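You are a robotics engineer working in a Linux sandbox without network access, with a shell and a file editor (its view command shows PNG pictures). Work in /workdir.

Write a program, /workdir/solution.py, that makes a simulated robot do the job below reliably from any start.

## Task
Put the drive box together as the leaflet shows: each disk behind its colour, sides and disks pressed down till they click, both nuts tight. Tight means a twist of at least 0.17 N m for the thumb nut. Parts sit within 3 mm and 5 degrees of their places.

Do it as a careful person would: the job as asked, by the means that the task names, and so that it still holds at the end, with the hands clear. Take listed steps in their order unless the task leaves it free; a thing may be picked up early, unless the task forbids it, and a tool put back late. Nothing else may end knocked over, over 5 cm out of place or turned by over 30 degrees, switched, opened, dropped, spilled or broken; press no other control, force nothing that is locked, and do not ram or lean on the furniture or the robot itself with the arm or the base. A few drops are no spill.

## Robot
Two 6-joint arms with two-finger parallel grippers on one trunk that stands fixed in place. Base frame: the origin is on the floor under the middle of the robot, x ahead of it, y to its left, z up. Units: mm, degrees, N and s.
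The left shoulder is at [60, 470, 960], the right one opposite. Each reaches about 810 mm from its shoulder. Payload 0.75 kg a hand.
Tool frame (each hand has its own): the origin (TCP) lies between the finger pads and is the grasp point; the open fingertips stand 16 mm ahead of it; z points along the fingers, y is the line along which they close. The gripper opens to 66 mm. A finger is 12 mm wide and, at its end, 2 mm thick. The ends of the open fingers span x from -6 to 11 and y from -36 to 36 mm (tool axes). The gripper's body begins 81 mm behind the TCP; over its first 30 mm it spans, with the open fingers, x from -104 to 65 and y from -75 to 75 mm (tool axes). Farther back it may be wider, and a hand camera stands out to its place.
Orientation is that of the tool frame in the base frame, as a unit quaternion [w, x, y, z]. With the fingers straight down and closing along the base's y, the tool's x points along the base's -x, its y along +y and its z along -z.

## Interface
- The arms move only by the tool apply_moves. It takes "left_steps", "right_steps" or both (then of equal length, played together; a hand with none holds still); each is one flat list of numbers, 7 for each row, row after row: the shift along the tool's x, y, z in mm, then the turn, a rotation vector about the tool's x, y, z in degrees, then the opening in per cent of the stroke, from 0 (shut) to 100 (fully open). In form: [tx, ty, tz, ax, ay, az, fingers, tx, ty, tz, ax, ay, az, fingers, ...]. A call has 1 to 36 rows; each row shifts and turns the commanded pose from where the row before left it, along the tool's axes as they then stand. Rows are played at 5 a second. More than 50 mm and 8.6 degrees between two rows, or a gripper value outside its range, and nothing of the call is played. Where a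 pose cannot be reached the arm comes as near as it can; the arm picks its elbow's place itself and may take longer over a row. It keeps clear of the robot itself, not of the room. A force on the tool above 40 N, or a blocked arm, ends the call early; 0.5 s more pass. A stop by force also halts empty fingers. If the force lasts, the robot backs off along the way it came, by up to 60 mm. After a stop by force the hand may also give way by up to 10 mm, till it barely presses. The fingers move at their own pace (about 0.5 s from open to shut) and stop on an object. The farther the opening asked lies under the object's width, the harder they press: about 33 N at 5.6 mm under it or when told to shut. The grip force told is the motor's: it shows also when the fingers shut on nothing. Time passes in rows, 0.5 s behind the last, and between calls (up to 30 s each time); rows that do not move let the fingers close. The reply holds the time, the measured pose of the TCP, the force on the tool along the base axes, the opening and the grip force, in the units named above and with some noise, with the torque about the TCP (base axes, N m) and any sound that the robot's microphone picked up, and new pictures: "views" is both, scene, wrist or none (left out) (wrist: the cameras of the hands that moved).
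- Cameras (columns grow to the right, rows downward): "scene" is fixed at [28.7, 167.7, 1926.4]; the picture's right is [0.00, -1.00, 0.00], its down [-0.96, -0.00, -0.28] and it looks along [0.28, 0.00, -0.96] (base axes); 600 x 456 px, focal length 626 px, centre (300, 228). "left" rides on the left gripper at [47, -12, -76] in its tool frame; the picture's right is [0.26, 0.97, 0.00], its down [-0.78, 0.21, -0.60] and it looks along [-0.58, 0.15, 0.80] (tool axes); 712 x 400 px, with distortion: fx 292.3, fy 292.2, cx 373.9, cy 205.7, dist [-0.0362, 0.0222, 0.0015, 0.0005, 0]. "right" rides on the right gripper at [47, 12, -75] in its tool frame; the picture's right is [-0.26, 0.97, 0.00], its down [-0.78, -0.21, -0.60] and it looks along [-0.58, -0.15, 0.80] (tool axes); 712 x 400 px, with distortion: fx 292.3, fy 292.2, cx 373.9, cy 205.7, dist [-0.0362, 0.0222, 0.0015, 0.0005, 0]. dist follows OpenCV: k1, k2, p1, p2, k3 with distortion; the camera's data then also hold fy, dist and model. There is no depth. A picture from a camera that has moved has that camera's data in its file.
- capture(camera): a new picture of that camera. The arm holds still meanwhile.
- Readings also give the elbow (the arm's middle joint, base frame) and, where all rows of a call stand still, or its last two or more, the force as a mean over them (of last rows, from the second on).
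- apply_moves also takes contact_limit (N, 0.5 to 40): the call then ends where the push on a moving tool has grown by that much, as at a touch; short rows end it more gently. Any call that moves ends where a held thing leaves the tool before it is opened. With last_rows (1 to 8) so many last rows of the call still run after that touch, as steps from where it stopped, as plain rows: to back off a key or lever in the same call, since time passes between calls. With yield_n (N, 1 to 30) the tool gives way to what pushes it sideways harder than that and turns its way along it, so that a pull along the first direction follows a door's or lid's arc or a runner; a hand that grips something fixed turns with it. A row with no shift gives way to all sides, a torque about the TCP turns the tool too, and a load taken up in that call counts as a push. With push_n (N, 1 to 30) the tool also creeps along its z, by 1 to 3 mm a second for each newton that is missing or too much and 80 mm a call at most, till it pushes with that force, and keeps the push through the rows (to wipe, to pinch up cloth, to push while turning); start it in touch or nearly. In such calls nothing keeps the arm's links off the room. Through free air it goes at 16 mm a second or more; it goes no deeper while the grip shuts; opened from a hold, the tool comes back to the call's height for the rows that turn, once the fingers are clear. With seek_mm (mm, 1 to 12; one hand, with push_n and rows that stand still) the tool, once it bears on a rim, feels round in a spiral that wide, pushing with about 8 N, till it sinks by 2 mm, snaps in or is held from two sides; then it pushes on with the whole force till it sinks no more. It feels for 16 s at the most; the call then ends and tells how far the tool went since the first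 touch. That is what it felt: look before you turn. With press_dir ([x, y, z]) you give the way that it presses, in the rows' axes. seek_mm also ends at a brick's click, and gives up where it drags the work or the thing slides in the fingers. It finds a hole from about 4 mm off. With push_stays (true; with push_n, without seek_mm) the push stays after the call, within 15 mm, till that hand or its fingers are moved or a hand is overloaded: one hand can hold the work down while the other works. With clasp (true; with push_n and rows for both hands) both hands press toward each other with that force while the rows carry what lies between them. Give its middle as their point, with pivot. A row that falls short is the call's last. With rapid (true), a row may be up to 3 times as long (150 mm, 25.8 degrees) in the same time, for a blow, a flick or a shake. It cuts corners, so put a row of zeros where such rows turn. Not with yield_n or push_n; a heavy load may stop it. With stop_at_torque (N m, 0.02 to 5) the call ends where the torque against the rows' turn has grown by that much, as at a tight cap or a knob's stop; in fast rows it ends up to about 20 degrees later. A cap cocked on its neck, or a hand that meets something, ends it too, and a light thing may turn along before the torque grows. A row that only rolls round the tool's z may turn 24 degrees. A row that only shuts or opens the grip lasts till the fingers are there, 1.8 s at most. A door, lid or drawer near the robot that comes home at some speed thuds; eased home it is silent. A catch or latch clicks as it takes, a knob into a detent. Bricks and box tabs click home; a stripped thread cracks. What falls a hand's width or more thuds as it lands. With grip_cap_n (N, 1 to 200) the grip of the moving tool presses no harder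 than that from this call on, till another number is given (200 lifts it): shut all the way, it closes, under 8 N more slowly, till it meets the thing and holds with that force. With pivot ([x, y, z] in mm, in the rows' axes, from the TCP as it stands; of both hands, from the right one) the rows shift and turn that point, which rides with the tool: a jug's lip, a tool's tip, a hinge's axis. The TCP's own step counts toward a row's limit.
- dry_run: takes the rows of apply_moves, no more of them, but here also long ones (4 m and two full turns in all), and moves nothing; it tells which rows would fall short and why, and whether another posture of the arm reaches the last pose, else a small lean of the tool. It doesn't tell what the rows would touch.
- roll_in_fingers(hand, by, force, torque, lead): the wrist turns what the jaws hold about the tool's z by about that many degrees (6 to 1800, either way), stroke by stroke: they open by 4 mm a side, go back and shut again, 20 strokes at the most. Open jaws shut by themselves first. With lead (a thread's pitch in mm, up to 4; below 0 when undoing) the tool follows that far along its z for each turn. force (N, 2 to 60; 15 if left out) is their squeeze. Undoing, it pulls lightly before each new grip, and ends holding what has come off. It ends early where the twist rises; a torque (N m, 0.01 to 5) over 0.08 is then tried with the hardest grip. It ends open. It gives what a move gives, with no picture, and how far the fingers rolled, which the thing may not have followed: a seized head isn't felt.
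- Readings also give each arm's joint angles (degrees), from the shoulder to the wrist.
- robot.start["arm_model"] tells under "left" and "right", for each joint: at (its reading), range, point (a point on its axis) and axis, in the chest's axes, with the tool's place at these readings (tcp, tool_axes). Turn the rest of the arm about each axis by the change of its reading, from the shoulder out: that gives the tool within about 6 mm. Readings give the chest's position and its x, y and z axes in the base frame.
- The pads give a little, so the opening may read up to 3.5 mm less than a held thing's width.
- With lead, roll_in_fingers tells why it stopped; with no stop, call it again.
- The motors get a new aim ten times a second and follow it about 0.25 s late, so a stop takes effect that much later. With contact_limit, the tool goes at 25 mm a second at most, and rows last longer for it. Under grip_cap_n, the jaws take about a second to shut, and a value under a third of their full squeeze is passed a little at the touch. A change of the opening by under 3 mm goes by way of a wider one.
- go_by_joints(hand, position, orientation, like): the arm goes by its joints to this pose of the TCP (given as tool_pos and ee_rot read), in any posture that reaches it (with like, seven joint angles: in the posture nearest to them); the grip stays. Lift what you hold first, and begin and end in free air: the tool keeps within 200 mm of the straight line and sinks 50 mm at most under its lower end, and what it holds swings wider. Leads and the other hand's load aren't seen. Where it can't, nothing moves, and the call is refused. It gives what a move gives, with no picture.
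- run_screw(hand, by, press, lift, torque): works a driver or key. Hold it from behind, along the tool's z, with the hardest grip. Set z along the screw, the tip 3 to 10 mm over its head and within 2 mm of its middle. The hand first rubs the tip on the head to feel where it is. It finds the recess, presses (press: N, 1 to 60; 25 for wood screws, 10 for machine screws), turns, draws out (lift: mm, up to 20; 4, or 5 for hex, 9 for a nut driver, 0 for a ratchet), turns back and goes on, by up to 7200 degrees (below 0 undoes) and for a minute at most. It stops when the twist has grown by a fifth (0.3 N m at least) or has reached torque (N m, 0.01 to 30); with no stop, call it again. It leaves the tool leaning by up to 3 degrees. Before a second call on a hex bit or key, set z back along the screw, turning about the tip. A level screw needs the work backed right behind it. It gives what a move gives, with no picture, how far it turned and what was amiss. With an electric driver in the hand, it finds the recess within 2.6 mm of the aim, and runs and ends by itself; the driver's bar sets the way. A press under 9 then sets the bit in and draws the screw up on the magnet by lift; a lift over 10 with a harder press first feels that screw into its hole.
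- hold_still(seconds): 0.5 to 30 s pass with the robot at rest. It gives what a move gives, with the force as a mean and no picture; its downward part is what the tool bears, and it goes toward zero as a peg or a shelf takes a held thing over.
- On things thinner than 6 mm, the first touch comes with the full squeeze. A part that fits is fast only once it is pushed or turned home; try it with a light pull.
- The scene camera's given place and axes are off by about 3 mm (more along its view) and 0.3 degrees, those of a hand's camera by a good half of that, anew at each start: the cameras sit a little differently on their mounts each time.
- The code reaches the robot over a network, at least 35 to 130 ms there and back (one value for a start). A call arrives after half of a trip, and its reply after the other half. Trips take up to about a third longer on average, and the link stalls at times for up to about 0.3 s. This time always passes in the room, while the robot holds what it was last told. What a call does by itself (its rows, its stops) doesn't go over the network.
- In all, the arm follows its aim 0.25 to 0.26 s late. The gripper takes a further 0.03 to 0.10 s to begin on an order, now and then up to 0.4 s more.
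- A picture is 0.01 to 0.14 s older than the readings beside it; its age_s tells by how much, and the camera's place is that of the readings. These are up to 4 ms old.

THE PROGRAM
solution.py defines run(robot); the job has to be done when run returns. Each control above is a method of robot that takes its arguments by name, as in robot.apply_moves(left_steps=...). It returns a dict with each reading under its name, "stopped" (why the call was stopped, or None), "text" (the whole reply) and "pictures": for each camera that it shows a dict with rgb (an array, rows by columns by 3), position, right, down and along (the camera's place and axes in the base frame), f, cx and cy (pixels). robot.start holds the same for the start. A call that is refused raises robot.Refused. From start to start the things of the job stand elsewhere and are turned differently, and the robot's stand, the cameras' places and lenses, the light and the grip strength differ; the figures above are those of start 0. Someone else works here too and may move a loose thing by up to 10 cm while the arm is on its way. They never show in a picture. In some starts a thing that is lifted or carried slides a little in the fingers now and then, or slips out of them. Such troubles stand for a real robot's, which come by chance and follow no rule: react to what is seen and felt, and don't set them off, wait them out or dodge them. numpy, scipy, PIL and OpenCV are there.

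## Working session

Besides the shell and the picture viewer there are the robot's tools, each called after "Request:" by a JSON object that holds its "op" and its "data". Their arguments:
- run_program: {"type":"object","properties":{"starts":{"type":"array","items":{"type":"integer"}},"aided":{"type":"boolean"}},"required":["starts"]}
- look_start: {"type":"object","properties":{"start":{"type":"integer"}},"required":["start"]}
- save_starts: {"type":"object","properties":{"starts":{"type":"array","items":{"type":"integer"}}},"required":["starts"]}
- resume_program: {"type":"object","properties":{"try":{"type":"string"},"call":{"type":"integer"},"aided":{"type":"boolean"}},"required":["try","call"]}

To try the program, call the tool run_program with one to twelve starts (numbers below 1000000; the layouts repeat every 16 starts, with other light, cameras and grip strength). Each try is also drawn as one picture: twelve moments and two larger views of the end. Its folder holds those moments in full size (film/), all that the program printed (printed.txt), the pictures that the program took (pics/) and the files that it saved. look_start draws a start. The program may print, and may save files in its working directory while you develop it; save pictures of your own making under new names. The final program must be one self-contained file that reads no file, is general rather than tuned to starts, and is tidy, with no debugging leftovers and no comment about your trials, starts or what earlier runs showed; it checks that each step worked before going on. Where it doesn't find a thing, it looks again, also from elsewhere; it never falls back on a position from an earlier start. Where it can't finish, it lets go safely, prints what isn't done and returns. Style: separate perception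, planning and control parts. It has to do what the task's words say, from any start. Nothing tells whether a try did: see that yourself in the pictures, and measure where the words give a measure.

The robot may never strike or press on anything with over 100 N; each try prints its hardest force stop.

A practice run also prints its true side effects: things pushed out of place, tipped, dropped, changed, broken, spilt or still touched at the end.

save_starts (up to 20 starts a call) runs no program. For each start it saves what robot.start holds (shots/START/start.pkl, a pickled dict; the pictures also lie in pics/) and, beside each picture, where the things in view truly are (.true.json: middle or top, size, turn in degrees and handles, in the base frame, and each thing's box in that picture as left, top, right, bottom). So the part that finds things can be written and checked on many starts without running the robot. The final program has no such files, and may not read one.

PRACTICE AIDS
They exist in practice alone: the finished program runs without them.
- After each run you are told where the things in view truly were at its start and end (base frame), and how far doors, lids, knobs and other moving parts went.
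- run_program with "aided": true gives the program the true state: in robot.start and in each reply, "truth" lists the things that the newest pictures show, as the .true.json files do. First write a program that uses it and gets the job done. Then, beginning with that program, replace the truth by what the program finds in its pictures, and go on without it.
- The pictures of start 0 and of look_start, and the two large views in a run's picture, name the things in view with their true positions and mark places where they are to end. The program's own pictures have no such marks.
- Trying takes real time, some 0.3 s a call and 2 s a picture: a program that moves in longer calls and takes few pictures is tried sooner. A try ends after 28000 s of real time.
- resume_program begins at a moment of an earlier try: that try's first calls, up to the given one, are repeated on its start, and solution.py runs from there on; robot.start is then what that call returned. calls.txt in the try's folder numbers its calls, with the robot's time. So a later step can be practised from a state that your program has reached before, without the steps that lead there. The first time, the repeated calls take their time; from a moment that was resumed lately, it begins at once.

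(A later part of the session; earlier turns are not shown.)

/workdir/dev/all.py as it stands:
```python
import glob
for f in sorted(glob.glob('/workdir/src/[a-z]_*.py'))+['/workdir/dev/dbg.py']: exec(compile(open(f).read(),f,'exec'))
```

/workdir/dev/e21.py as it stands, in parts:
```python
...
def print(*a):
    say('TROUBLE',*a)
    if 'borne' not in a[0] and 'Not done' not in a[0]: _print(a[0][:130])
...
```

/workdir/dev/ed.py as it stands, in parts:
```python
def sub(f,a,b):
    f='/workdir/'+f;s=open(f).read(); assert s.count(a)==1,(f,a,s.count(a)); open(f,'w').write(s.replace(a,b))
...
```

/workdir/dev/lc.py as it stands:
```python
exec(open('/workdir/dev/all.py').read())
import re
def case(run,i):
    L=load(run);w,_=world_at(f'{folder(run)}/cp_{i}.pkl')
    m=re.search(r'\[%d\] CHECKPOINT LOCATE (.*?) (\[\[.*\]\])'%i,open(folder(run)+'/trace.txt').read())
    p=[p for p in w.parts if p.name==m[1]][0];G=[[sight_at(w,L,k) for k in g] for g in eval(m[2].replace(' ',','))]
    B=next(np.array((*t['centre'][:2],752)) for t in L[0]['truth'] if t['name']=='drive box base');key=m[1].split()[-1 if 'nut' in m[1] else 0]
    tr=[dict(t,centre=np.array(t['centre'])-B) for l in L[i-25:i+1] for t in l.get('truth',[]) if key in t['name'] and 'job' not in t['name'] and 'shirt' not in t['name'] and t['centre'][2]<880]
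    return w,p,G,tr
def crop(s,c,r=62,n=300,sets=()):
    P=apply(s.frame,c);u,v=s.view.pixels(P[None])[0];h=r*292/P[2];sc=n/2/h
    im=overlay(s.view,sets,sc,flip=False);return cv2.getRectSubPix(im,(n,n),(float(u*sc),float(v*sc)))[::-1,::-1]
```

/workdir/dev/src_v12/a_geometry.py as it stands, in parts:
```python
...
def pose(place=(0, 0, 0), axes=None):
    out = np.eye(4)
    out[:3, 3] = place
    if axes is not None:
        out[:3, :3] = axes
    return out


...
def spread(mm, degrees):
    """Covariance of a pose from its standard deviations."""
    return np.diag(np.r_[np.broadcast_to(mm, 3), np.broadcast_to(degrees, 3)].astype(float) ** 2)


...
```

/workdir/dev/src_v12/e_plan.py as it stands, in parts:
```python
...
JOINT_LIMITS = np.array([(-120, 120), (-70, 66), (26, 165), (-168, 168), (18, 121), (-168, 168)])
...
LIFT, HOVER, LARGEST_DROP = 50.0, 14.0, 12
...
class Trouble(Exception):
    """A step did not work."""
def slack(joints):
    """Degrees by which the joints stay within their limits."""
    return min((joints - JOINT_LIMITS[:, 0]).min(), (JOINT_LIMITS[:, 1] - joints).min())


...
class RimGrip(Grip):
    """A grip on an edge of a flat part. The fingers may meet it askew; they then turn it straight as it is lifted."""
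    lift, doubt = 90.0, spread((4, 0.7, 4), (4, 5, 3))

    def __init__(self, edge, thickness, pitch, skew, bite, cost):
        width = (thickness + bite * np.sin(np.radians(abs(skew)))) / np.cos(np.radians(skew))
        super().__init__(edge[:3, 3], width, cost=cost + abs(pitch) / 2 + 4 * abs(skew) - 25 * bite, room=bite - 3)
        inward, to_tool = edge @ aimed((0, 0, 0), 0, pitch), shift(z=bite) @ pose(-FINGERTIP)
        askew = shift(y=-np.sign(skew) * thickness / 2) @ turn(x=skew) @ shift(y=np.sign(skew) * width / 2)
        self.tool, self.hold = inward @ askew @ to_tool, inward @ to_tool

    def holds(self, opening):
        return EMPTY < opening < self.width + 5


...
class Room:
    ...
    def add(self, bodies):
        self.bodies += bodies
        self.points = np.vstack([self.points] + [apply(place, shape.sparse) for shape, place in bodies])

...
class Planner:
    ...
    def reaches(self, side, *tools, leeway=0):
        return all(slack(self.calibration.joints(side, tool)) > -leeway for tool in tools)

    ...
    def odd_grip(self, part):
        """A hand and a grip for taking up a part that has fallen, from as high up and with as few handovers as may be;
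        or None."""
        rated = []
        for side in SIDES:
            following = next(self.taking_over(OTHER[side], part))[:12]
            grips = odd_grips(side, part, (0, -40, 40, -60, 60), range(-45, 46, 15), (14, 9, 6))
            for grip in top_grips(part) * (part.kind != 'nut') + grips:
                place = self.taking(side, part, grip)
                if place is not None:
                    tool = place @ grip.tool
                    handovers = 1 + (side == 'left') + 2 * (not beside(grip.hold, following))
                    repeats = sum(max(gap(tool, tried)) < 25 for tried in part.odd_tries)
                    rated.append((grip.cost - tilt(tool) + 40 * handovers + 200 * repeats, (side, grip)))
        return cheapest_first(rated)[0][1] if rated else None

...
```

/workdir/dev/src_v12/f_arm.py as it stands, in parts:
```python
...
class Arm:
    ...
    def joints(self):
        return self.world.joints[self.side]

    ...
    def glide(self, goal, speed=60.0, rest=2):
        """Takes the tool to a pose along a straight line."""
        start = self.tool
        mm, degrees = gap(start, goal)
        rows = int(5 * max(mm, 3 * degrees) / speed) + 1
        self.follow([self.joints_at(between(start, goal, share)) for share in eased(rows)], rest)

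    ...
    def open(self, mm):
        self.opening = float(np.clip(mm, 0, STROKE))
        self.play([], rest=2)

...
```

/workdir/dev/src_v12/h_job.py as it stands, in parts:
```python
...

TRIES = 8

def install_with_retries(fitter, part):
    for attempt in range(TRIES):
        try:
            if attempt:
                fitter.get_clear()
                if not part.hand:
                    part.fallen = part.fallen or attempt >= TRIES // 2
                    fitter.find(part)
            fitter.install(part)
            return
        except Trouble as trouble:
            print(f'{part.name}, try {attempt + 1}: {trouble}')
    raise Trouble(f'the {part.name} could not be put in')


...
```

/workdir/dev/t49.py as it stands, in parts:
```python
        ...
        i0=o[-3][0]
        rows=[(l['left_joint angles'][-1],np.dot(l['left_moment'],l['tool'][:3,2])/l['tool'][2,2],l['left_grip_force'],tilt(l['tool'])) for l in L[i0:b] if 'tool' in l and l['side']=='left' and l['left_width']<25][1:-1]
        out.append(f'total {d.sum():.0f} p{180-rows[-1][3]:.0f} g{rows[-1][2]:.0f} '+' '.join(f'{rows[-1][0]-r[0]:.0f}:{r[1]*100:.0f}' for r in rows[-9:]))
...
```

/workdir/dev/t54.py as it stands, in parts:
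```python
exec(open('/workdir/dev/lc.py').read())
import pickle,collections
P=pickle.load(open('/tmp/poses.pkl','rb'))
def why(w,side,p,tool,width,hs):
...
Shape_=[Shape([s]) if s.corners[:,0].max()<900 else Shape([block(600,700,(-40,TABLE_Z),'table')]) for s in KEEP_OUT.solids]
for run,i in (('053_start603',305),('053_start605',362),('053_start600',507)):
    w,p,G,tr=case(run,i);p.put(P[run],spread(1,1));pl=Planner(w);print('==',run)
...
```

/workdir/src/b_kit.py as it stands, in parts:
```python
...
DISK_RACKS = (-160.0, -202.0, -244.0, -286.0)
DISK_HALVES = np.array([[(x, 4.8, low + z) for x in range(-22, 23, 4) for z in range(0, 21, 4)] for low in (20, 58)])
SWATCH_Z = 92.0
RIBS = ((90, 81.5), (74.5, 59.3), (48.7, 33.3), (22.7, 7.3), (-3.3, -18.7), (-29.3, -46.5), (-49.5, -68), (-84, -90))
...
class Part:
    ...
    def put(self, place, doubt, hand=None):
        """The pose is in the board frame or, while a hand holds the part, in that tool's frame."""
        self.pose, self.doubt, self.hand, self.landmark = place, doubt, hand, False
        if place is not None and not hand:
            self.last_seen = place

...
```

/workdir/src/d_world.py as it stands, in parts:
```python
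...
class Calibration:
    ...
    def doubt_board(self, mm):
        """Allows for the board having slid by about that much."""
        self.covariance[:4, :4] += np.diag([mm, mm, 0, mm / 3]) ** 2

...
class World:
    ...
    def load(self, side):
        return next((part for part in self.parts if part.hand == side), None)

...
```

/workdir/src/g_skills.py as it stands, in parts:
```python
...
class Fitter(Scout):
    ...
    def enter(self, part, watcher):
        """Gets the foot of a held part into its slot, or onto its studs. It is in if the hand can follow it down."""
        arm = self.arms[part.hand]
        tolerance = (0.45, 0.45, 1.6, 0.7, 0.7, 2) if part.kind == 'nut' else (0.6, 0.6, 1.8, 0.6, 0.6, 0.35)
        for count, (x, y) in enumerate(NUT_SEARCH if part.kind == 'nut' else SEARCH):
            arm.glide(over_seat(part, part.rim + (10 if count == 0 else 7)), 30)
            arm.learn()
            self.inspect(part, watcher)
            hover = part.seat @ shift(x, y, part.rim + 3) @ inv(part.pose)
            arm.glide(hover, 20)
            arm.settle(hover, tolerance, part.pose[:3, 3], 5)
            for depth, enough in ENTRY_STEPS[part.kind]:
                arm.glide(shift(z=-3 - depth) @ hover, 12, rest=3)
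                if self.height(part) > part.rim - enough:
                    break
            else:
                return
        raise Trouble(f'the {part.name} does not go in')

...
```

```bash
cd /workdir; cat src/f_arm.py; awk -F'[][]' '$2>=507 && $2<=603' runs/053_start600/trace.txt | cut -c1-175 | grep -v "^\[[0-9]*\]  mv l tip" | head -120
```

```text
# =====================================================================================================
# Control, part 1: moving a soft arm exactly
# =====================================================================================================

class Link:
    """Passes calls to the robot and its readings to the world, and counts the latches that are heard to take."""

    def __init__(self, robot, world):
        self.robot, self.world, self.clicks = robot, world, 0
        self.reply = robot.start
        world.take_readings(robot.start)

    def call(self, name, **arguments):
        self.reply = getattr(self.robot, name)(**arguments)
        self.world.take_readings(self.reply)
        heard = str(self.reply.get('heard'))
        self.clicks += heard.count('snap') - heard.count('pop')
        return self.reply

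    def picture(self, camera):
        return self.call('capture', camera=camera)['pictures'][camera]


class Arm:
    """One arm. Its joints come to rest off their aim, by sag and friction; the aims allow for that."""
    SAG = np.array([0, 0.16, 0.14, 0.55, 0.2, 0])
    FRICTION = np.array([0.11, 0.1, 0.22, 0.08, 0.14, 0.08])
    LOAD_FRICTION = np.array([0, 0.095, 0.03, 0.1, 0, 0])
    LEARNING = np.array([0.03, 0.12, 0.09, 0.05, 0.05, 0.03])
    STIFFNESS = np.array([2.0, 4.6, 4.0, 1.0, 1.0, 0.2])
    ROW_MM, ROW_DEGREES, CALL_ROWS = 48.0, 8.4, 36

    def __init__(self, link, side):
        self.link, self.world, self.side = link, link.world, side
        self.sense = np.ones(6, int)
        self.more_sag, self.more_friction = np.zeros(6), np.zeros(6)
        self.opening = STROKE
        self.aim = self.joints - self.lag(self.joints, 0)

    @property
    def joints(self):
        return self.world.joints[self.side]

    @property
    def tool(self):
        return self.world.tool(self.side)

    @property
    def width(self):
        return self.world.width[self.side]

    def joints_at(self, tool):
        return self.world.calibration.joints(self.side, tool)

    def lag(self, joints, sense):
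        """How far the joints rest from their aim after moving up (sense 1), down (-1) or not at all (0)."""
        torques = gravity_torques(joints)
        friction = self.FRICTION + self.LOAD_FRICTION * np.abs(torques) + self.more_friction
        return self.SAG * torques + self.more_sag - sense * friction

    def give(self, joints):
        """How far the aim has to lie beyond the joints for each newton that the fingertips push down with."""
        return -np.degrees(arm_levers(joints, FINGERTIP)[2]) / 1000 / self.STIFFNESS

    def learn(self):
        """Improves the model of the lag; to be called at rest after a move through free air."""
        surprise = (self.joints - self.aim - self.lag(self.joints, self.sense)).clip(-0.6, 0.6) * np.abs(self.sense)
        self.more_sag += self.LEARNING * surprise
        self.more_friction -= self.LEARNING * surprise * self.sense

    def anchor(self):
        """Tells the arm its aim outright. Rows only tell it by how much to move, so that errors add up."""
        tool = pose(SHOULDER[self.side]) @ arm_chain(self.aim)[2]
        with contextlib.suppress(self.link.robot.Refused):
            self.link.call('go_by_joints', hand=self.side, position=tool[:3, 3].tolist(),
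                           orientation=np.roll(Rotation.from_matrix(tool[:3, :3]).as_quat(), 1).tolist(),
                           like=np.insert(self.aim * JOINT_SIGNS[self.side], 2, 0).tolist())

    def _steps(self, start, end):
        step = to_step(inv(arm_chain(start)[2]) @ arm_chain(end)[2])
        if np.linalg.norm(step[:3]) < self.ROW_MM and np.linalg.norm(step[3:]) < self.ROW_DEGREES:
            return [step]
        return self._steps(start, (start + end) / 2) + self._steps((start + end) / 2, end)

    def play(self, aims, rest=0, **options):
        """Sends joint aims as rows, and then so many rows of rest."""
        steps = [step for start, end in zip([self.aim, *aims], aims) for step in self._steps(start, end)]
        rows = [[*step, 100 * self.opening / STROKE] for step in steps + [np.zeros(6)] * rest]
        for first in range(0, len(rows), self.CALL_ROWS):
            options[self.side + '_steps'] = np.ravel(rows[first:first + self.CALL_ROWS]).tolist()
            reply = self.link.call('apply_moves', **options)
            if reply['stopped'] or 'out of reach' in reply['text']:
                self.aim = self.joints - self.lag(self.joints, 0)
                if reply['stopped'] or steps:
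                    raise Trouble(f'the {self.side} arm was stopped: {reply["stopped"] or "out of reach"}')
        if len(aims):
            self.aim = aims[-1]

    def follow(self, path, rest=0, slop=0.08, push=0.0, **options):
        """Takes the joints through the readings in `path`, one a row, pushing down with so many newtons.
        Friction is made up for only in the joints that move by more than `slop` degrees."""
        aims, last_seen, self.sense = [], self.joints, np.zeros(6)
        for joints in path:
            moved = np.abs(joints - last_seen) > slop
            self.sense = np.where(moved, np.sign(joints - last_seen), self.sense)
            last_seen = np.where(moved, joints, last_seen)
            aims.append(joints - self.lag(joints, self.sense) + push * self.give(joints))
        self.play(aims, rest, **options)

    def swing(self, goal, rest=0):
        """Goes to these joint readings, evenly in all joints."""
        mm, degrees = gap(arm_chain(self.joints)[2], arm_chain(goal)[2])
        rows = int(max(mm / 28, degrees / 5.5, np.abs(goal - self.joints).max() / 7)) + 2
        self.follow(self.joints + np.outer(eased(rows), goal - self.joints), rest)

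    def glide(self, goal, speed=60.0, rest=2):
        """Takes the tool to a pose along a straight line."""
        start = self.tool
        mm, degrees = gap(start, goal)
        rows = int(5 * max(mm, 3 * degrees) / speed) + 1
        self.follow([self.joints_at(between(start, goal, share)) for share in eased(rows)], rest)

    def miss(self, goal, point):
        """Shift and turn, along the board's axes, that take a point of the tool to where it is at the goal."""
        tool = self.tool
        return np.r_[apply(goal, point) - apply(tool, point), rotvec(goal @ inv(tool))]

    def settle(self, goal, tolerance, point=PAD, tries=2):
        """Nudges the joints till the point is within the tolerance (three in mm, three in degrees) of its goal.
        Loaded joints move by jerks, so after so many tries the tolerance widens with each further one."""
        for widening in [1] * tries + [1.3, 1.7, 2.2, 3, 4]:
            allowed = widening * np.array(tolerance)
            miss = self.miss(goal, point) / allowed
            if np.abs(miss).max() < 1:
                break
            axes = self.world.calibration.shoulder(self.side)[:3, :3]
            levers = np.kron(np.eye(2), axes) @ arm_levers(self.joints, point) / allowed[:, None]
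            for used in ([0, 4], [0, 3, 4, 5], [0, 1, 3, 4, 5], [0, 1, 2, 3, 4, 5]):
                nudge = np.zeros(6)
                nudge[used] = np.linalg.lstsq(levers[:, used], miss, rcond=None)[0]
                if np.abs(miss - levers @ nudge).max() < 0.7:
                    break
            self.sense = np.sign(nudge) * (np.abs(levers * nudge).max(0) > 0.4)
            self.play([self.joints + nudge - self.lag(self.joints, self.sense)], rest=2)
            self.learn()

    def push(self, tool, newtons):
        """Presses straight down on something that the tool touches at this pose; below zero, it pulls straight up."""
        joints = self.joints_at(tool)
        self.sense = np.array([0, -1 if newtons < 0 else 1, 0, 0, 0, 0])
        aim = joints - self.lag(joints, self.sense) + newtons * self.give(joints)
        self.play([self.aim + share * (aim - self.aim) for share in (0.4, 0.7, 1)], rest=2)

    def open(self, mm):
        self.opening = float(np.clip(mm, 0, STROKE))
        self.play([], rest=2)

    def shut_on(self, part, grip):
        """Shuts the fingers, and checks by their opening that they have the part."""
        self.open(0)
        if not grip.holds(self.width):
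            self.open(grip.width + WIDE_GAP)
            raise Trouble(f'the fingers missed the {part.name}')

    def twist(self):
        """The torque (N m) about the vertical that the last joint bears against a clockwise turn."""
        axis = arm_chain(self.joints)[2][:3, 2]
        return float(np.dot(self.link.reply[self.side + '_moment'], axis) / axis[2])


def eased(rows):
    """Shares of a way, one a row, that begin and end gently."""
    speeds = np.minimum(np.minimum(np.arange(1, rows + 1), np.arange(rows, 0, -1)), 3.0)
    return np.cumsum(speeds) / speeds.sum()
[507] see left 0.82 [0.0 -0.0 0.0]
[507] CHECKPOINT LOCATE blue disk [[479 481 483] [486 488 490] [494 496 498] [503 505 507]] 988.6 [518.16 174.78 752.6    0.18]
[507] LOCATED [(1.0 [103.0 -202.0 60.0] 41) (-0.12 [-7.0 -175.0 32.0] 83) (-0.81 [61.0 -303.0 -3.0] 91)]
[507] TAKE blue disk right RimGrip 0.0 -278 13.6
[510]  mv r tip [64.8 -213.1 120.9] w 66.0 F [-5 -4 2] Mz -0.1 tw -0.03 g 0.1
[512] see right 0.85 [-0.3 0.1 0.1]
[512] measure blue disk r 512 0.92 169 step [0.2 -0.1 0.4 -0.1 -0.0 -0.0] off [66.7 -177.8 1.3 -0.0 41.1 0.0] ([0.5 -0.2 -0.0] 41)
[513]  mv r tip [82.3 -207.3 106.5] w 24.7 F [-8 -8 2] Mz 0.13 tw 0.07 g 0.1
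[514]  mv r tip [101.8 -198.3 87.4] w 24.7 F [-9 -9 2] Mz 0.13 tw 0.04 g 0.1
[515]  mv r tip [102.8 -199.7 88.8] w 24.7 F [-3 -3 0] Mz 0.13 tw -0.03 g 0.1
[516]  mv r tip [104.4 -201.7 89.3] w 10.8 F [-1 -2 1] Mz -0.19 tw 0.1 g 33.0
[517] STOPPED stopped in row 12 (right hand): the force on the tool passed its limit at 40 N (the readings are from after the stop); the commanded pose is now the measured one
[517]  mv r [55.4 -177.3 5.2 5.3 45.4 11.6] w 10.3 F [3 5 -2] Mz -0.46 tw -0.23 g 32.5
[517] TROUBLE blue disk try 2: the right arm was stopped: stopped in row 12 (right hand): the force on the tool passed its limit at 40 N (the readings are from after the stop)
[519]  mv r [55.5 -176.6 5.1 5.4 45.3 11.7] w 10.3 F [3 4 0] Mz -0.46 tw -0.29 g 32.8
[520]  mv r [43.4 -180.7 9.1 4.3 48.7 10.1] w 10.1 F [11 11 -20] Mz -0.44 tw -0.33 g 33.0
[520] HANDOVER blue disk right
[521] STOPPED stopped in row 5 (right hand): the force on the tool passed its limit at 40 N (the readings are from after the stop); the commanded pose is now the measured one
[521]  mv r [35.3 -180.6 11.7 5.0 50.2 7.9] w 9.6 F [-1 1 -1] Mz -0.48 tw -0.14 g 32.6
[521] TROUBLE blue disk try 3: the right arm was stopped: stopped in row 5 (right hand): the force on the tool passed its limit at 40 N (the readings are from after the stop);
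[523]  mv r [36.1 -180.0 11.6 5.1 50.1 8.1] w 9.6 F [0 2 0] Mz -0.43 tw -0.23 g 33.7
[524]  mv r [23.2 -185.8 15.5 4.2 53.7 6.4] w 9.4 F [9 10 -23] Mz -0.42 tw -0.41 g 32.6
[524] HANDOVER blue disk right
[525] STOPPED stopped in row 4 (right hand): the force on the tool passed its limit at 40 N (the readings are from after the stop); the commanded pose is now the measured one
[525]  mv r [19.2 -184.9 17.0 5.5 54.4 5.2] w 9.1 F [1 1 -2] Mz -0.45 tw -0.18 g 33.1
[525] TROUBLE blue disk try 4: the right arm was stopped: stopped in row 4 (right hand): the force on the tool passed its limit at 40 N (the readings are from after the stop);
[527]  mv r [19.4 -183.8 16.9 5.7 54.3 5.5] w 9.1 F [2 5 1] Mz -0.47 tw -0.26 g 33.2
[528]  mv r [19.1 -186.2 60.8 5.0 54.5 5.2] w 8.9 F [2 1 -6] Mz 0.11 tw 0.02 g 33.0
[528] HANDOVER blue disk right
[529]  mv r [8.2 -205.2 171.1 7.8 51.9 3.5] w 8.9 F [2 2 -5] Mz 0.03 tw -0.04 g 32.8
[530]  mv r [-179.7 -151.2 142.2 -11.8 13.0 84.8] w 8.6 F [6 5 -4] Mz 0.17 tw 0.21 g 33.5
[534] see right 0.7 [-0.2 -1.1 -0.1]
[534] measure blue disk r 534 0.67 108 step [15.4 3.0 -1.0 3.3 -6.8 -1.9] off [-181.0 -133.9 142.4 -4.4 9.0 82.2] ([15.8 7.9 11.4] 11)
[535] see left 0.0 [0.0 0.0 0.0]
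[535] measure blue disk l 535 0.24 178 step [0.0 0.0 0.0 0.0 0.0 0.0] off [-181.0 -133.9 142.4 -4.4 9.0 82.2] ([15.8 7.9 11.4] 11)
[538]  mv r tip [-179.4 -171.1 248.0] w 29.8 F [4 4 -2] Mz -0.08 tw 0.21 g 0.1
[539]  mv r tip [-184.4 -226.2 250.7] w 29.8 F [6 6 -3] Mz -0.22 tw -0.11 g 0.1
[539] DROP 0
[540]  mv l [1.2 -1.5 135.4 -0.5 -0.7 0.1] w 8.6 F [-6 5 0] Mz -0.04 tw -0.03 g 32.4
[542]  mv r tip [-101.7 -112.3 248.1] w 65.8 F [-8 -12 -3] Mz 0.02 tw -0.02 g 0.0
[543] see right 0.0 [0.0 0.0 0.0]
[544] see left 0.0 [0.0 0.0 0.0]
[544] measure blue disk r 543 0.49 118 step [17.6 0.2 12.1 -0.0 -11.9 1.2] off [19.0 -1.1 147.5 -0.5 -12.6 1.4] ([10.4 6.0 1.0] 20)
[544] measure blue disk l 544 0.61 149 step [-0.1 -0.7 -0.0 -0.6 -0.0 0.2] off [19.0 -1.8 147.5 -1.1 -12.6 1.6] ([10.5 6.1 1.0] 20)
[545]  mv l [-13.7 8.0 105.3 0.1 0.0 0.1] w 8.6 F [-4 3 0] Mz 0.04 tw 0.03 g 32.5
[546] see right 0.0 [0.0 0.0 0.0]
[547] see left 0.0 [0.0 0.0 0.0]
[547] measure blue disk r 546 0.87 110 step [5.7 -0.1 2.3 -0.1 -7.4 -0.2] off [-7.9 7.9 107.6 -0.0 -7.4 -0.1] ([10.3 5.5 -1.0] 7)
[547] measure blue disk l 547 0.76 156 step [-0.2 0.1 -0.4 0.1 0.2 -0.4] off [-8.1 8.0 107.2 0.1 -7.2 -0.5] ([10.3 5.6 -0.5] 8)
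[548]  mv l [-19.5 15.7 105.1 -1.5 -2.4 1.0] w 9.1 F [5 -2 10] Mz 0.17 tw 0.08 g 33.0
[549] SOUND pop
[549] REACH
[549]  mv l [-314.4 244.3 -36.6 5.2 -8.1 3.2] w 9.1 F [18 -11 0] Mz 0.33 tw 0.32 g 32.7
[549] TROUBLE blue disk try 5: the left arm was stopped: out of reach
[550]  mv l [-314.4 244.3 -36.6 5.2 -8.1 3.2] w 8.9 F [17 -11 0] Mz 0.35 tw 0.34 g 33.3
[551]  mv l [-324.2 252.3 11.1 6.2 -6.5 1.6] w 8.6 F [7 0 -2] Mz -0.08 tw -0.05 g 32.7
[552]  mv r tip [-101.8 -111.1 248.4] w 65.8 F [-4 -6 -2] Mz 0.04 tw -0.02 g 0.1
[552] HANDOVER blue disk left
[553]  mv r tip [-209.9 -644.7 262.9] w 65.8 F [6 0 1] Mz 0.01 tw 0.01 g 0.0
[555]  mv l [-336.3 257.6 129.9 7.5 -4.0 -0.8] w 8.6 F [0 -1 1] Mz -0.05 tw -0.04 g 32.9
[556]  mv l [-203.3 -192.1 126.0 -7.4 13.1 83.0] w 8.6 F [-6 8 0] Mz -0.08 tw -0.04 g 33.0
[557] NOTE anchor [0.6 0.0 -3.3 1.3 0.2 -1.3]
[558]  mv r tip [-188.2 -282.2 234.7] w 65.8 F [1 0 3] Mz 0.16 tw 0.21 g 0.1
[560] see left 0.0 [0.0 0.0 0.0]
[560] measure blue disk l 560 0.28 201 step [0.0 0.0 0.0 0.0 0.0 0.0] off [-182.6 -199.6 147.3 -11.0 12.3 84.2] ([22.3 41.5 26.7] 88)
[561] see right 0.65 [0.0 -2.3 -0.8]
[561] measure blue disk r 561 0.5 125 step [2.8 -0.3 1.6 0.4 -1.0 0.2] off [-180.8 -197.3 148.2 -9.9 11.9 84.6] ([20.2 40.1 25.6] 88)
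[562]  mv r tip [-179.9 -226.1 228.0] w 23.8 F [-5 -5 2] Mz 0.02 tw -0.14 g 0.1
[563]  mv r tip [-179.5 -225.6 228.0] w 0.0 F [-4 -4 2] Mz 0.04 tw -0.05 g 25.7
[564]  mv r tip [-179.3 -225.6 228.5] w 24.0 F [-3 -3 1] Mz 0.08 tw 0.17 g 0.0
[565]  mv r tip [-179.0 -225.5 228.9] w 30.0 F [-3 -2 2] Mz 0.09 tw 0.22 g 0.0
[566]  mv r tip [-184.4 -280.7 235.8] w 30.0 F [4 4 -3] Mz -0.18 tw -0.16 g 0.1
[566] TROUBLE blue disk try 6: the fingers missed the blue disk
[567]  mv l [-180.1 -197.9 148.4 -9.9 11.8 84.6] w 8.6 F [-1 2 0] Mz -0.05 tw -0.04 g 33.1
[568]  mv r tip [-185.0 -281.3 235.7] w 34.1 F [5 3 -4] Mz -0.04 tw -0.17 g 0.0
[568] HANDOVER blue disk left
[569]  mv l [-180.2 -197.8 148.2 -10.8 12.0 84.3] w 8.6 F [8 -11 1] Mz -0.09 tw -0.03 g 33.1
[571]  mv r tip [-185.3 -281.6 235.4] w 66.0 F [1 0 -4] Mz 0.14 tw 0.07 g 0.1
[573] see left 0.0 [0.0 0.0 0.0]
[573] measure blue disk l 573 0.26 211 step [0.0 0.0 0.0 0.0 0.0 0.0] off [-180.3 -197.4 148.5 -10.9 12.0 84.3] ([20.1 40.6 25.5] 87)
[574] see right 0.65 [-0.0 -1.0 -0.3]
[574] measure blue disk r 574 0.62 128 step [0.6 -0.1 0.2 -0.1 -0.3 -0.0] off [-176.9 -189.8 151.3 -10.7 12.1 81.9] ([16.0 33.1 22.7] 87)
[575]  mv r tip [-178.1 -218.0 231.3] w 24.0 F [-3 -4 1] Mz 0.17 tw 0.33 g 0.0
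[576]  mv r tip [-178.0 -217.7 231.7] w 8.9 F [-5 -5 1] Mz 0.07 tw 0.06 g 33.0
[578] HANDOVER blue disk right
[581]  mv r [-180.6 -223.7 158.4 -22.4 24.5 82.9] w 8.6 F [1 1 -6] Mz -0.18 tw -0.1 g 33.2
[585] see right 0.6 [-0.1 -1.6 0.1]
[585] measure blue disk r 585 0.4 114 step [0.0 0.0 0.0 0.0 0.0 0.0] off [-178.5 -223.4 162.2 -22.5 23.9 83.0] ([17.2 37.7 12.1] 70)
[586] see left 0.0 [0.0 0.0 0.0]
[586] measure blue disk l 586 0.4 179 step [0.0 0.0 0.0 0.0 0.0 0.0] off [-178.5 -223.4 162.2 -22.5 23.9 83.0] ([17.2 37.7 12.1] 70)
[586] TROUBLE blue disk try 7: neither hand sees the blue disk
[588]  mv r [-178.3 -223.6 163.1 -22.6 23.8 83.1] w 8.6 F [2 2 -4] Mz -0.1 tw -0.05 g 32.6
[588] HANDOVER blue disk right
[589]  mv r [-178.8 -150.9 148.4 -11.4 12.8 84.7] w 8.6 F [-1 -1 2] Mz -0.05 tw 0.21 g 33.1
[592] see right 0.64 [-0.4 -0.1 0.6]
[592] measure blue disk r 592 0.47 116 step [10.3 0.8 1.1 0.5 -6.6 -1.0] off [-178.7 -140.0 146.3 -6.2 7.8 84.0] ([14.6 28.5 21.5] 85)
[593] see left 0.0 [0.0 0.0 0.0]
[593] measure blue disk l 593 0.41 173 step [0.0 0.0 0.0 0.0 0.0 0.0] off [-178.7 -140.0 146.3 -6.2 7.8 84.0] ([14.6 28.5 21.5] 85)
[597]  mv r tip [-178.7 -176.0 228.9] w 29.8 F [2 2 2] Mz -0.04 tw 0.21 g 0.1
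[598]  mv r tip [-185.0 -231.8 237.6] w 29.8 F [6 5 -3] Mz -0.19 tw -0.26 g 0.0
[598] DROP 0
[599]  mv l [3.3 -1.2 137.2 -0.6 -0.7 -0.1] w 8.6 F [4 -4 2] Mz 0.02 tw 0.01 g 32.9
[600] NOTE anchor [-0.0 -0.2 1.8 0.1 -1.0 -0.1]
[601]  mv r tip [-100.8 -112.5 247.7] w 65.8 F [-7 -13 -4] Mz 0.03 tw -0.01 g 0.0
[602] see right 0.51 [-1.5 -0.9 0.7]
[603] see left 0.52 [-0.8 3.0 0.1]
[603] TROUBLE TURNED blue disk hand left by right 602
[603] TROUBLE blue disk try 8: the blue disk is held the other way round
[603] TROUBLE Stopped: the blue disk could not be put in.
[603] TROUBLE Not done: blue disk controller filter fan lid left nut right nut
```

```bash
cd /workdir; cat > /tmp/ed2.py <<'EOF'
exec(open('/workdir/dev/ed.py').read())
sub('src/f_arm.py', "    ROW_MM, ROW_DEGREES, CALL_ROWS = 48.0, 8.4, 36\n", "    ROW_MM, ROW_DEGREES, CALL_ROWS, LARGEST_NUDGE = 48.0, 8.4, 36, 4.0\n")
sub('src/f_arm.py', "            self.sense = np.sign(nudge) * (", "            nudge /= max(1, np.abs(nudge).max() / self.LARGEST_NUDGE)\n            self.sense = np.sign(nudge) * (")
sub('src/f_arm.py', """        self.clicks += heard.count('snap') - heard.count('pop')
""", """        self.clicks += heard.count('snap') - heard.count('pop')
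        if 'force' in str(self.reply.get('stopped')):
            self.world.calibration.doubt_board(6)
""")
sub('src/g_skills.py', """            arm.glide(hover, 20)
""", """            if not self.planner.reaches(arm.side, hover, leeway=8):
                raise Trouble(f'the {part.name} has shifted too far in the fingers')
            arm.glide(hover, 20)
""")
sub('src/e_plan.py', "    lift, doubt = 90.0, spread((4, 0.7, 4), (4, 5, 3))\n", "    doubt = spread((4, 0.7, 4), (4, 5, 3))\n")
sub('src/e_plan.py', "        self.tool, self.hold = inward @ askew @ to_tool, inward @ to_tool\n", "        self.tool, self.hold = inward @ askew @ to_tool, inward @ to_tool\n        self.lift = 90.0 if skew else LIFT\n")
sub('src/e_plan.py', "(0, -40, 40, -60, 60), range(-45", "range(-60, 61, 20), range(-45")
sub('src/h_job.py', "TRIES = 8", "TRIES = 12")
sub('src/h_job.py', "TRIES // 2", "TRIES // 3")
EOF
python3 /tmp/ed2.py
cat > dev/t55.py <<'EOF'
exec(open('/workdir/dev/lc.py').read())
import pickle,time
P=pickle.load(open('/tmp/poses.pkl','rb'))
for run,i in (('053_start603',305),('053_start605',362),('053_start600',507)):
    w,p,G,tr=case(run,i);p.put(P[run],spread(1,1));pl=Planner(w);t=time.time();r=pl.odd_grip(p)
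    print(run,r and (r[0],r[1].width,r[1].cost,r[1].pad.round(),r[1].lift,w.calibration.joints(r[0],p.pose@r[1].tool).round()),time.time()-t)
# nudge sizes and hover slack in logged runs
stops=set()
for f in sorted(glob.glob('/workdir/runs/05[013]_*/log.pkl')):
    L=pickle.load(open(f,'rb'));mn=99
    for l in L:
        if l.get('stopped'): stops.add(re.sub(r'[\d.]+','#',l['stopped'])[:150])
        if l.get('side')=='left' and l['left_width']<20 and abs(l['tool'][0,3])<60 and abs(l['tool'][1,3])<110: mn=min(mn,l['q'][2])
    print(f.split('/')[-2],round(mn,1))
print(*stops,sep='\n')
EOF
python3 dev/t55.py
```

```text
053_start603 None 4.750566482543945
053_start605 ('right', np.float64(19.4350288425444), 52.0, array([-35.,   0.,  76.]), 90.0, array([ 50.,  53.,  56., -28.,  42.,  27.])) 5.865571737289429
053_start600 ('right', np.float64(9.5), -338.0, array([-35.,   0.,  76.]), 50.0, array([ 47.,  66.,  33., -42.,  53.,  67.])) 5.37366795539856
050_start722 99
051_start711 25.8
051_start720 44.5
051_start725 18.2
051_start728 27.2
051_start741 27.4
051_start745 29.8
053_start600 14.1
053_start603 59.8
053_start605 49.6
053_start761 35.9
stopped in row # (right hand): the held thing left the tool; the commanded pose is now the measured one
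stopped in row # (left hand): the held thing left the tool; the commanded pose is now the measured one
stopped in row # (left hand): the force on the tool passed its limit at # N (the readings are from after the stop); the commanded pose is now the meas
stopped in row # (right hand): the force on the tool passed its limit at # N (the readings are from after the stop); the commanded pose is now the mea
stopped in row # (left hand): the torque grew by the amount asked; the commanded pose is now the measured one
```

```bash
cd /workdir; cat > dev/t56.py <<'EOF'
exec(open('/workdir/dev/lc.py').read())
import pickle
for f in sorted(glob.glob('/workdir/runs/0[45]*_*/log.pkl')):
    L=pickle.load(open(f,'rb'));T=open(f.replace('log.pkl','trace.txt')).read()
    cps_=[(int(a),b) for a,b in re.findall(r'\[(\d+)\] CHECKPOINT (.*?) in ',T)]
    out={}
    for i,l in enumerate(L):
        s=l.get('side')
        if s and 1<l[s+'_width']<25 and l[s+'_grip_force']>15 and abs(l['tool'][0,3])<60 and abs(l['tool'][1,3])<110 and slack(l['q'])<-1:
            n=next((b for a,b in cps_ if a>=i),'?');out.setdefault(n,[]).append((i,round(slack(l['q']),1),int(np.argmin(np.minimum(l['q']-JOINT_LIMITS[:,0],JOINT_LIMITS[:,1]-l['q'])))))
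    if out: print(f.split('/')[-2],{k:v[:6] for k,v in out.items()})
EOF
python3 dev/t56.py | sed 's/np.float64//g' | cut -c1-300
```

```text
046_start405 {'lid': [(588, (-1.9), 2)]}
046_start711 {'blue disk': [(286, (-1.1), 2)]}
046_start717 {'fan': [(462, (-10.9), 2), (465, (-11.1), 2), (466, (-8.5), 2), (467, (-9.0), 2), (468, (-9.5), 2), (469, (-1.3), 2)]}
046_start720 {'?': [(666, (-1.4), 4), (677, (-1.1), 4), (683, (-1.3), 4), (684, (-1.0), 4), (689, (-1.2), 4), (695, (-1.1), 4)]}
046_start721 {'fan': [(403, (-1.6), 2)]}
046_start725 {'blue disk': [(355, (-1.1), 2)], 'left nut': [(636, (-1.2), 4)]}
046_start728 {'filter': [(430, (-6.5), 2), (433, (-4.8), 2), (434, (-3.7), 2), (435, (-3.4), 2), (436, (-2.4), 2), (437, (-4.4), 2)]}
051_start725 {'blue disk': [(407, (-7.8), 2), (410, (-3.7), 2), (415, (-3.4), 2), (416, (-2.4), 2)]}
053_start600 {'?': [(545, (-11.9), 2), (548, (-11.3), 2)]}
```

```bash
cd /workdir; python3 - <<'EOF'
exec(open('/workdir/dev/ed.py').read())
sub('src/g_skills.py', "hover, leeway=8)", "hover, leeway=12)")
sub('src/b_kit.py', "DISK_HALVES = np.array([[(x, 4.8, low + z) for x in range(-22, 23, 4) for z in range(0, 21, 4)] for low in (20, 58)])\n",
 "DISK_HALVES = np.array([  # points on the lower and on the upper half of a disk's face\n    [(x, 4.8, low + z) for x in range(-22, 23, 4) for z in range(0, 21, 4)] for low in (20, 58)])\n")
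EOF
sh dev/final.sh; cp solution.py dev/final_v13.py; rm -rf dev/src_v13; cp -r src dev/src_v13; diff dev/final_v12.py dev/final_v13.py; python3 -m pyflakes solution.py 2>&1 | head
```

```text
  2564  15532 131359 solution.py
190a191,192
> DISK_HALVES = np.array([  # points on the lower and on the upper half of a disk's face
>     [(x, 4.8, low + z) for x in range(-22, 23, 4) for z in range(0, 21, 4)] for low in (20, 58)])
1107a1110,1127
>     def turn_round(self, disk, sights):
>         """Takes a disk to face the other way if pictures show its label in the place of its circuit board, which
>         makes the lower half of its face dark and green, or the reverse. Tells whether they do."""
>         votes = 0
>         for sight in sights:
>             frame = sight.frame @ self.place(disk)
>             eye = inv(frame)[:3, 3] - disk.shape.middle
>             points = apply(frame, DISK_HALVES * (1, np.sign(eye[1]), 1))
>             pixels, hiders = sight.view.pixels(points), self._hiders(sight.camera, sight.frame, self.things(but=disk))
>             depths = np.array([cast(sight.view, hiders, half)[0] for half in pixels])
>             bare = sight.view.shows(pixels) & (depths > points[..., 2])
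>             if abs(eye[1]) > 0.3 * np.linalg.norm(eye) and bare.mean(1).min() > 0.5:
>                 lower, upper = np.nanmedian(np.where(bare[..., None], tones(sight.view.colours(pixels)), np.nan), 1)
>                 votes += np.sign(eye[1]) * np.sign((upper - lower) @ (0.5, 3, 0) - 0.35)
>         if votes > 0:
>             disk.put(disk.pose @ turn(z=180), seen_as(turn(z=180), disk.doubt), disk.hand)
>         return votes > 0
> 
1158a1179,1180
>         if part.pose is not None and part.kind == 'disk':
>             self.turn_round(part, sights)
1257c1279
<     lift, doubt = 90.0, spread((4, 0.7, 4), (4, 5, 3))
---
>     doubt = spread((4, 0.7, 4), (4, 5, 3))
1264a1287
>         self.lift = 90.0 if skew else LIFT
1574c1597
<             grips = odd_grips(side, part, (0, -40, 40, -60, 60), range(-45, 46, 15), (14, 9, 6))
---
>             grips = odd_grips(side, part, range(-60, 61, 20), range(-45, 46, 15), (14, 9, 6))
1727a1751,1752
>         if 'force' in str(self.reply.get('stopped')):
>             self.world.calibration.doubt_board(6)
1741c1766
<     ROW_MM, ROW_DEGREES, CALL_ROWS = 48.0, 8.4, 36
---
>     ROW_MM, ROW_DEGREES, CALL_ROWS, LARGEST_NUDGE = 48.0, 8.4, 36, 4.0
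1852a1878
>             nudge /= max(1, np.abs(nudge).max() / self.LARGEST_NUDGE)
2250c2276,2277
<         if part.fallen and part.plain_back and self.world.flip(part, sight):
---
>         if part.fallen and (part.plain_back and self.world.flip(part, sight)
>                             or part.kind == 'disk' and self.world.turn_round(part, [sight])):
2325a2353,2354
>             if not self.planner.reaches(arm.side, hover, leeway=12):
>                 raise Trouble(f'the {part.name} has shifted too far in the fingers')
2481c2510
< TRIES = 8
---
> TRIES = 12
2490c2519
<                     part.fallen = part.fallen or attempt >= TRIES // 2
---
>                     part.fallen = part.fallen or attempt >= TRIES // 3
python3.13: No module named pyflakes
```

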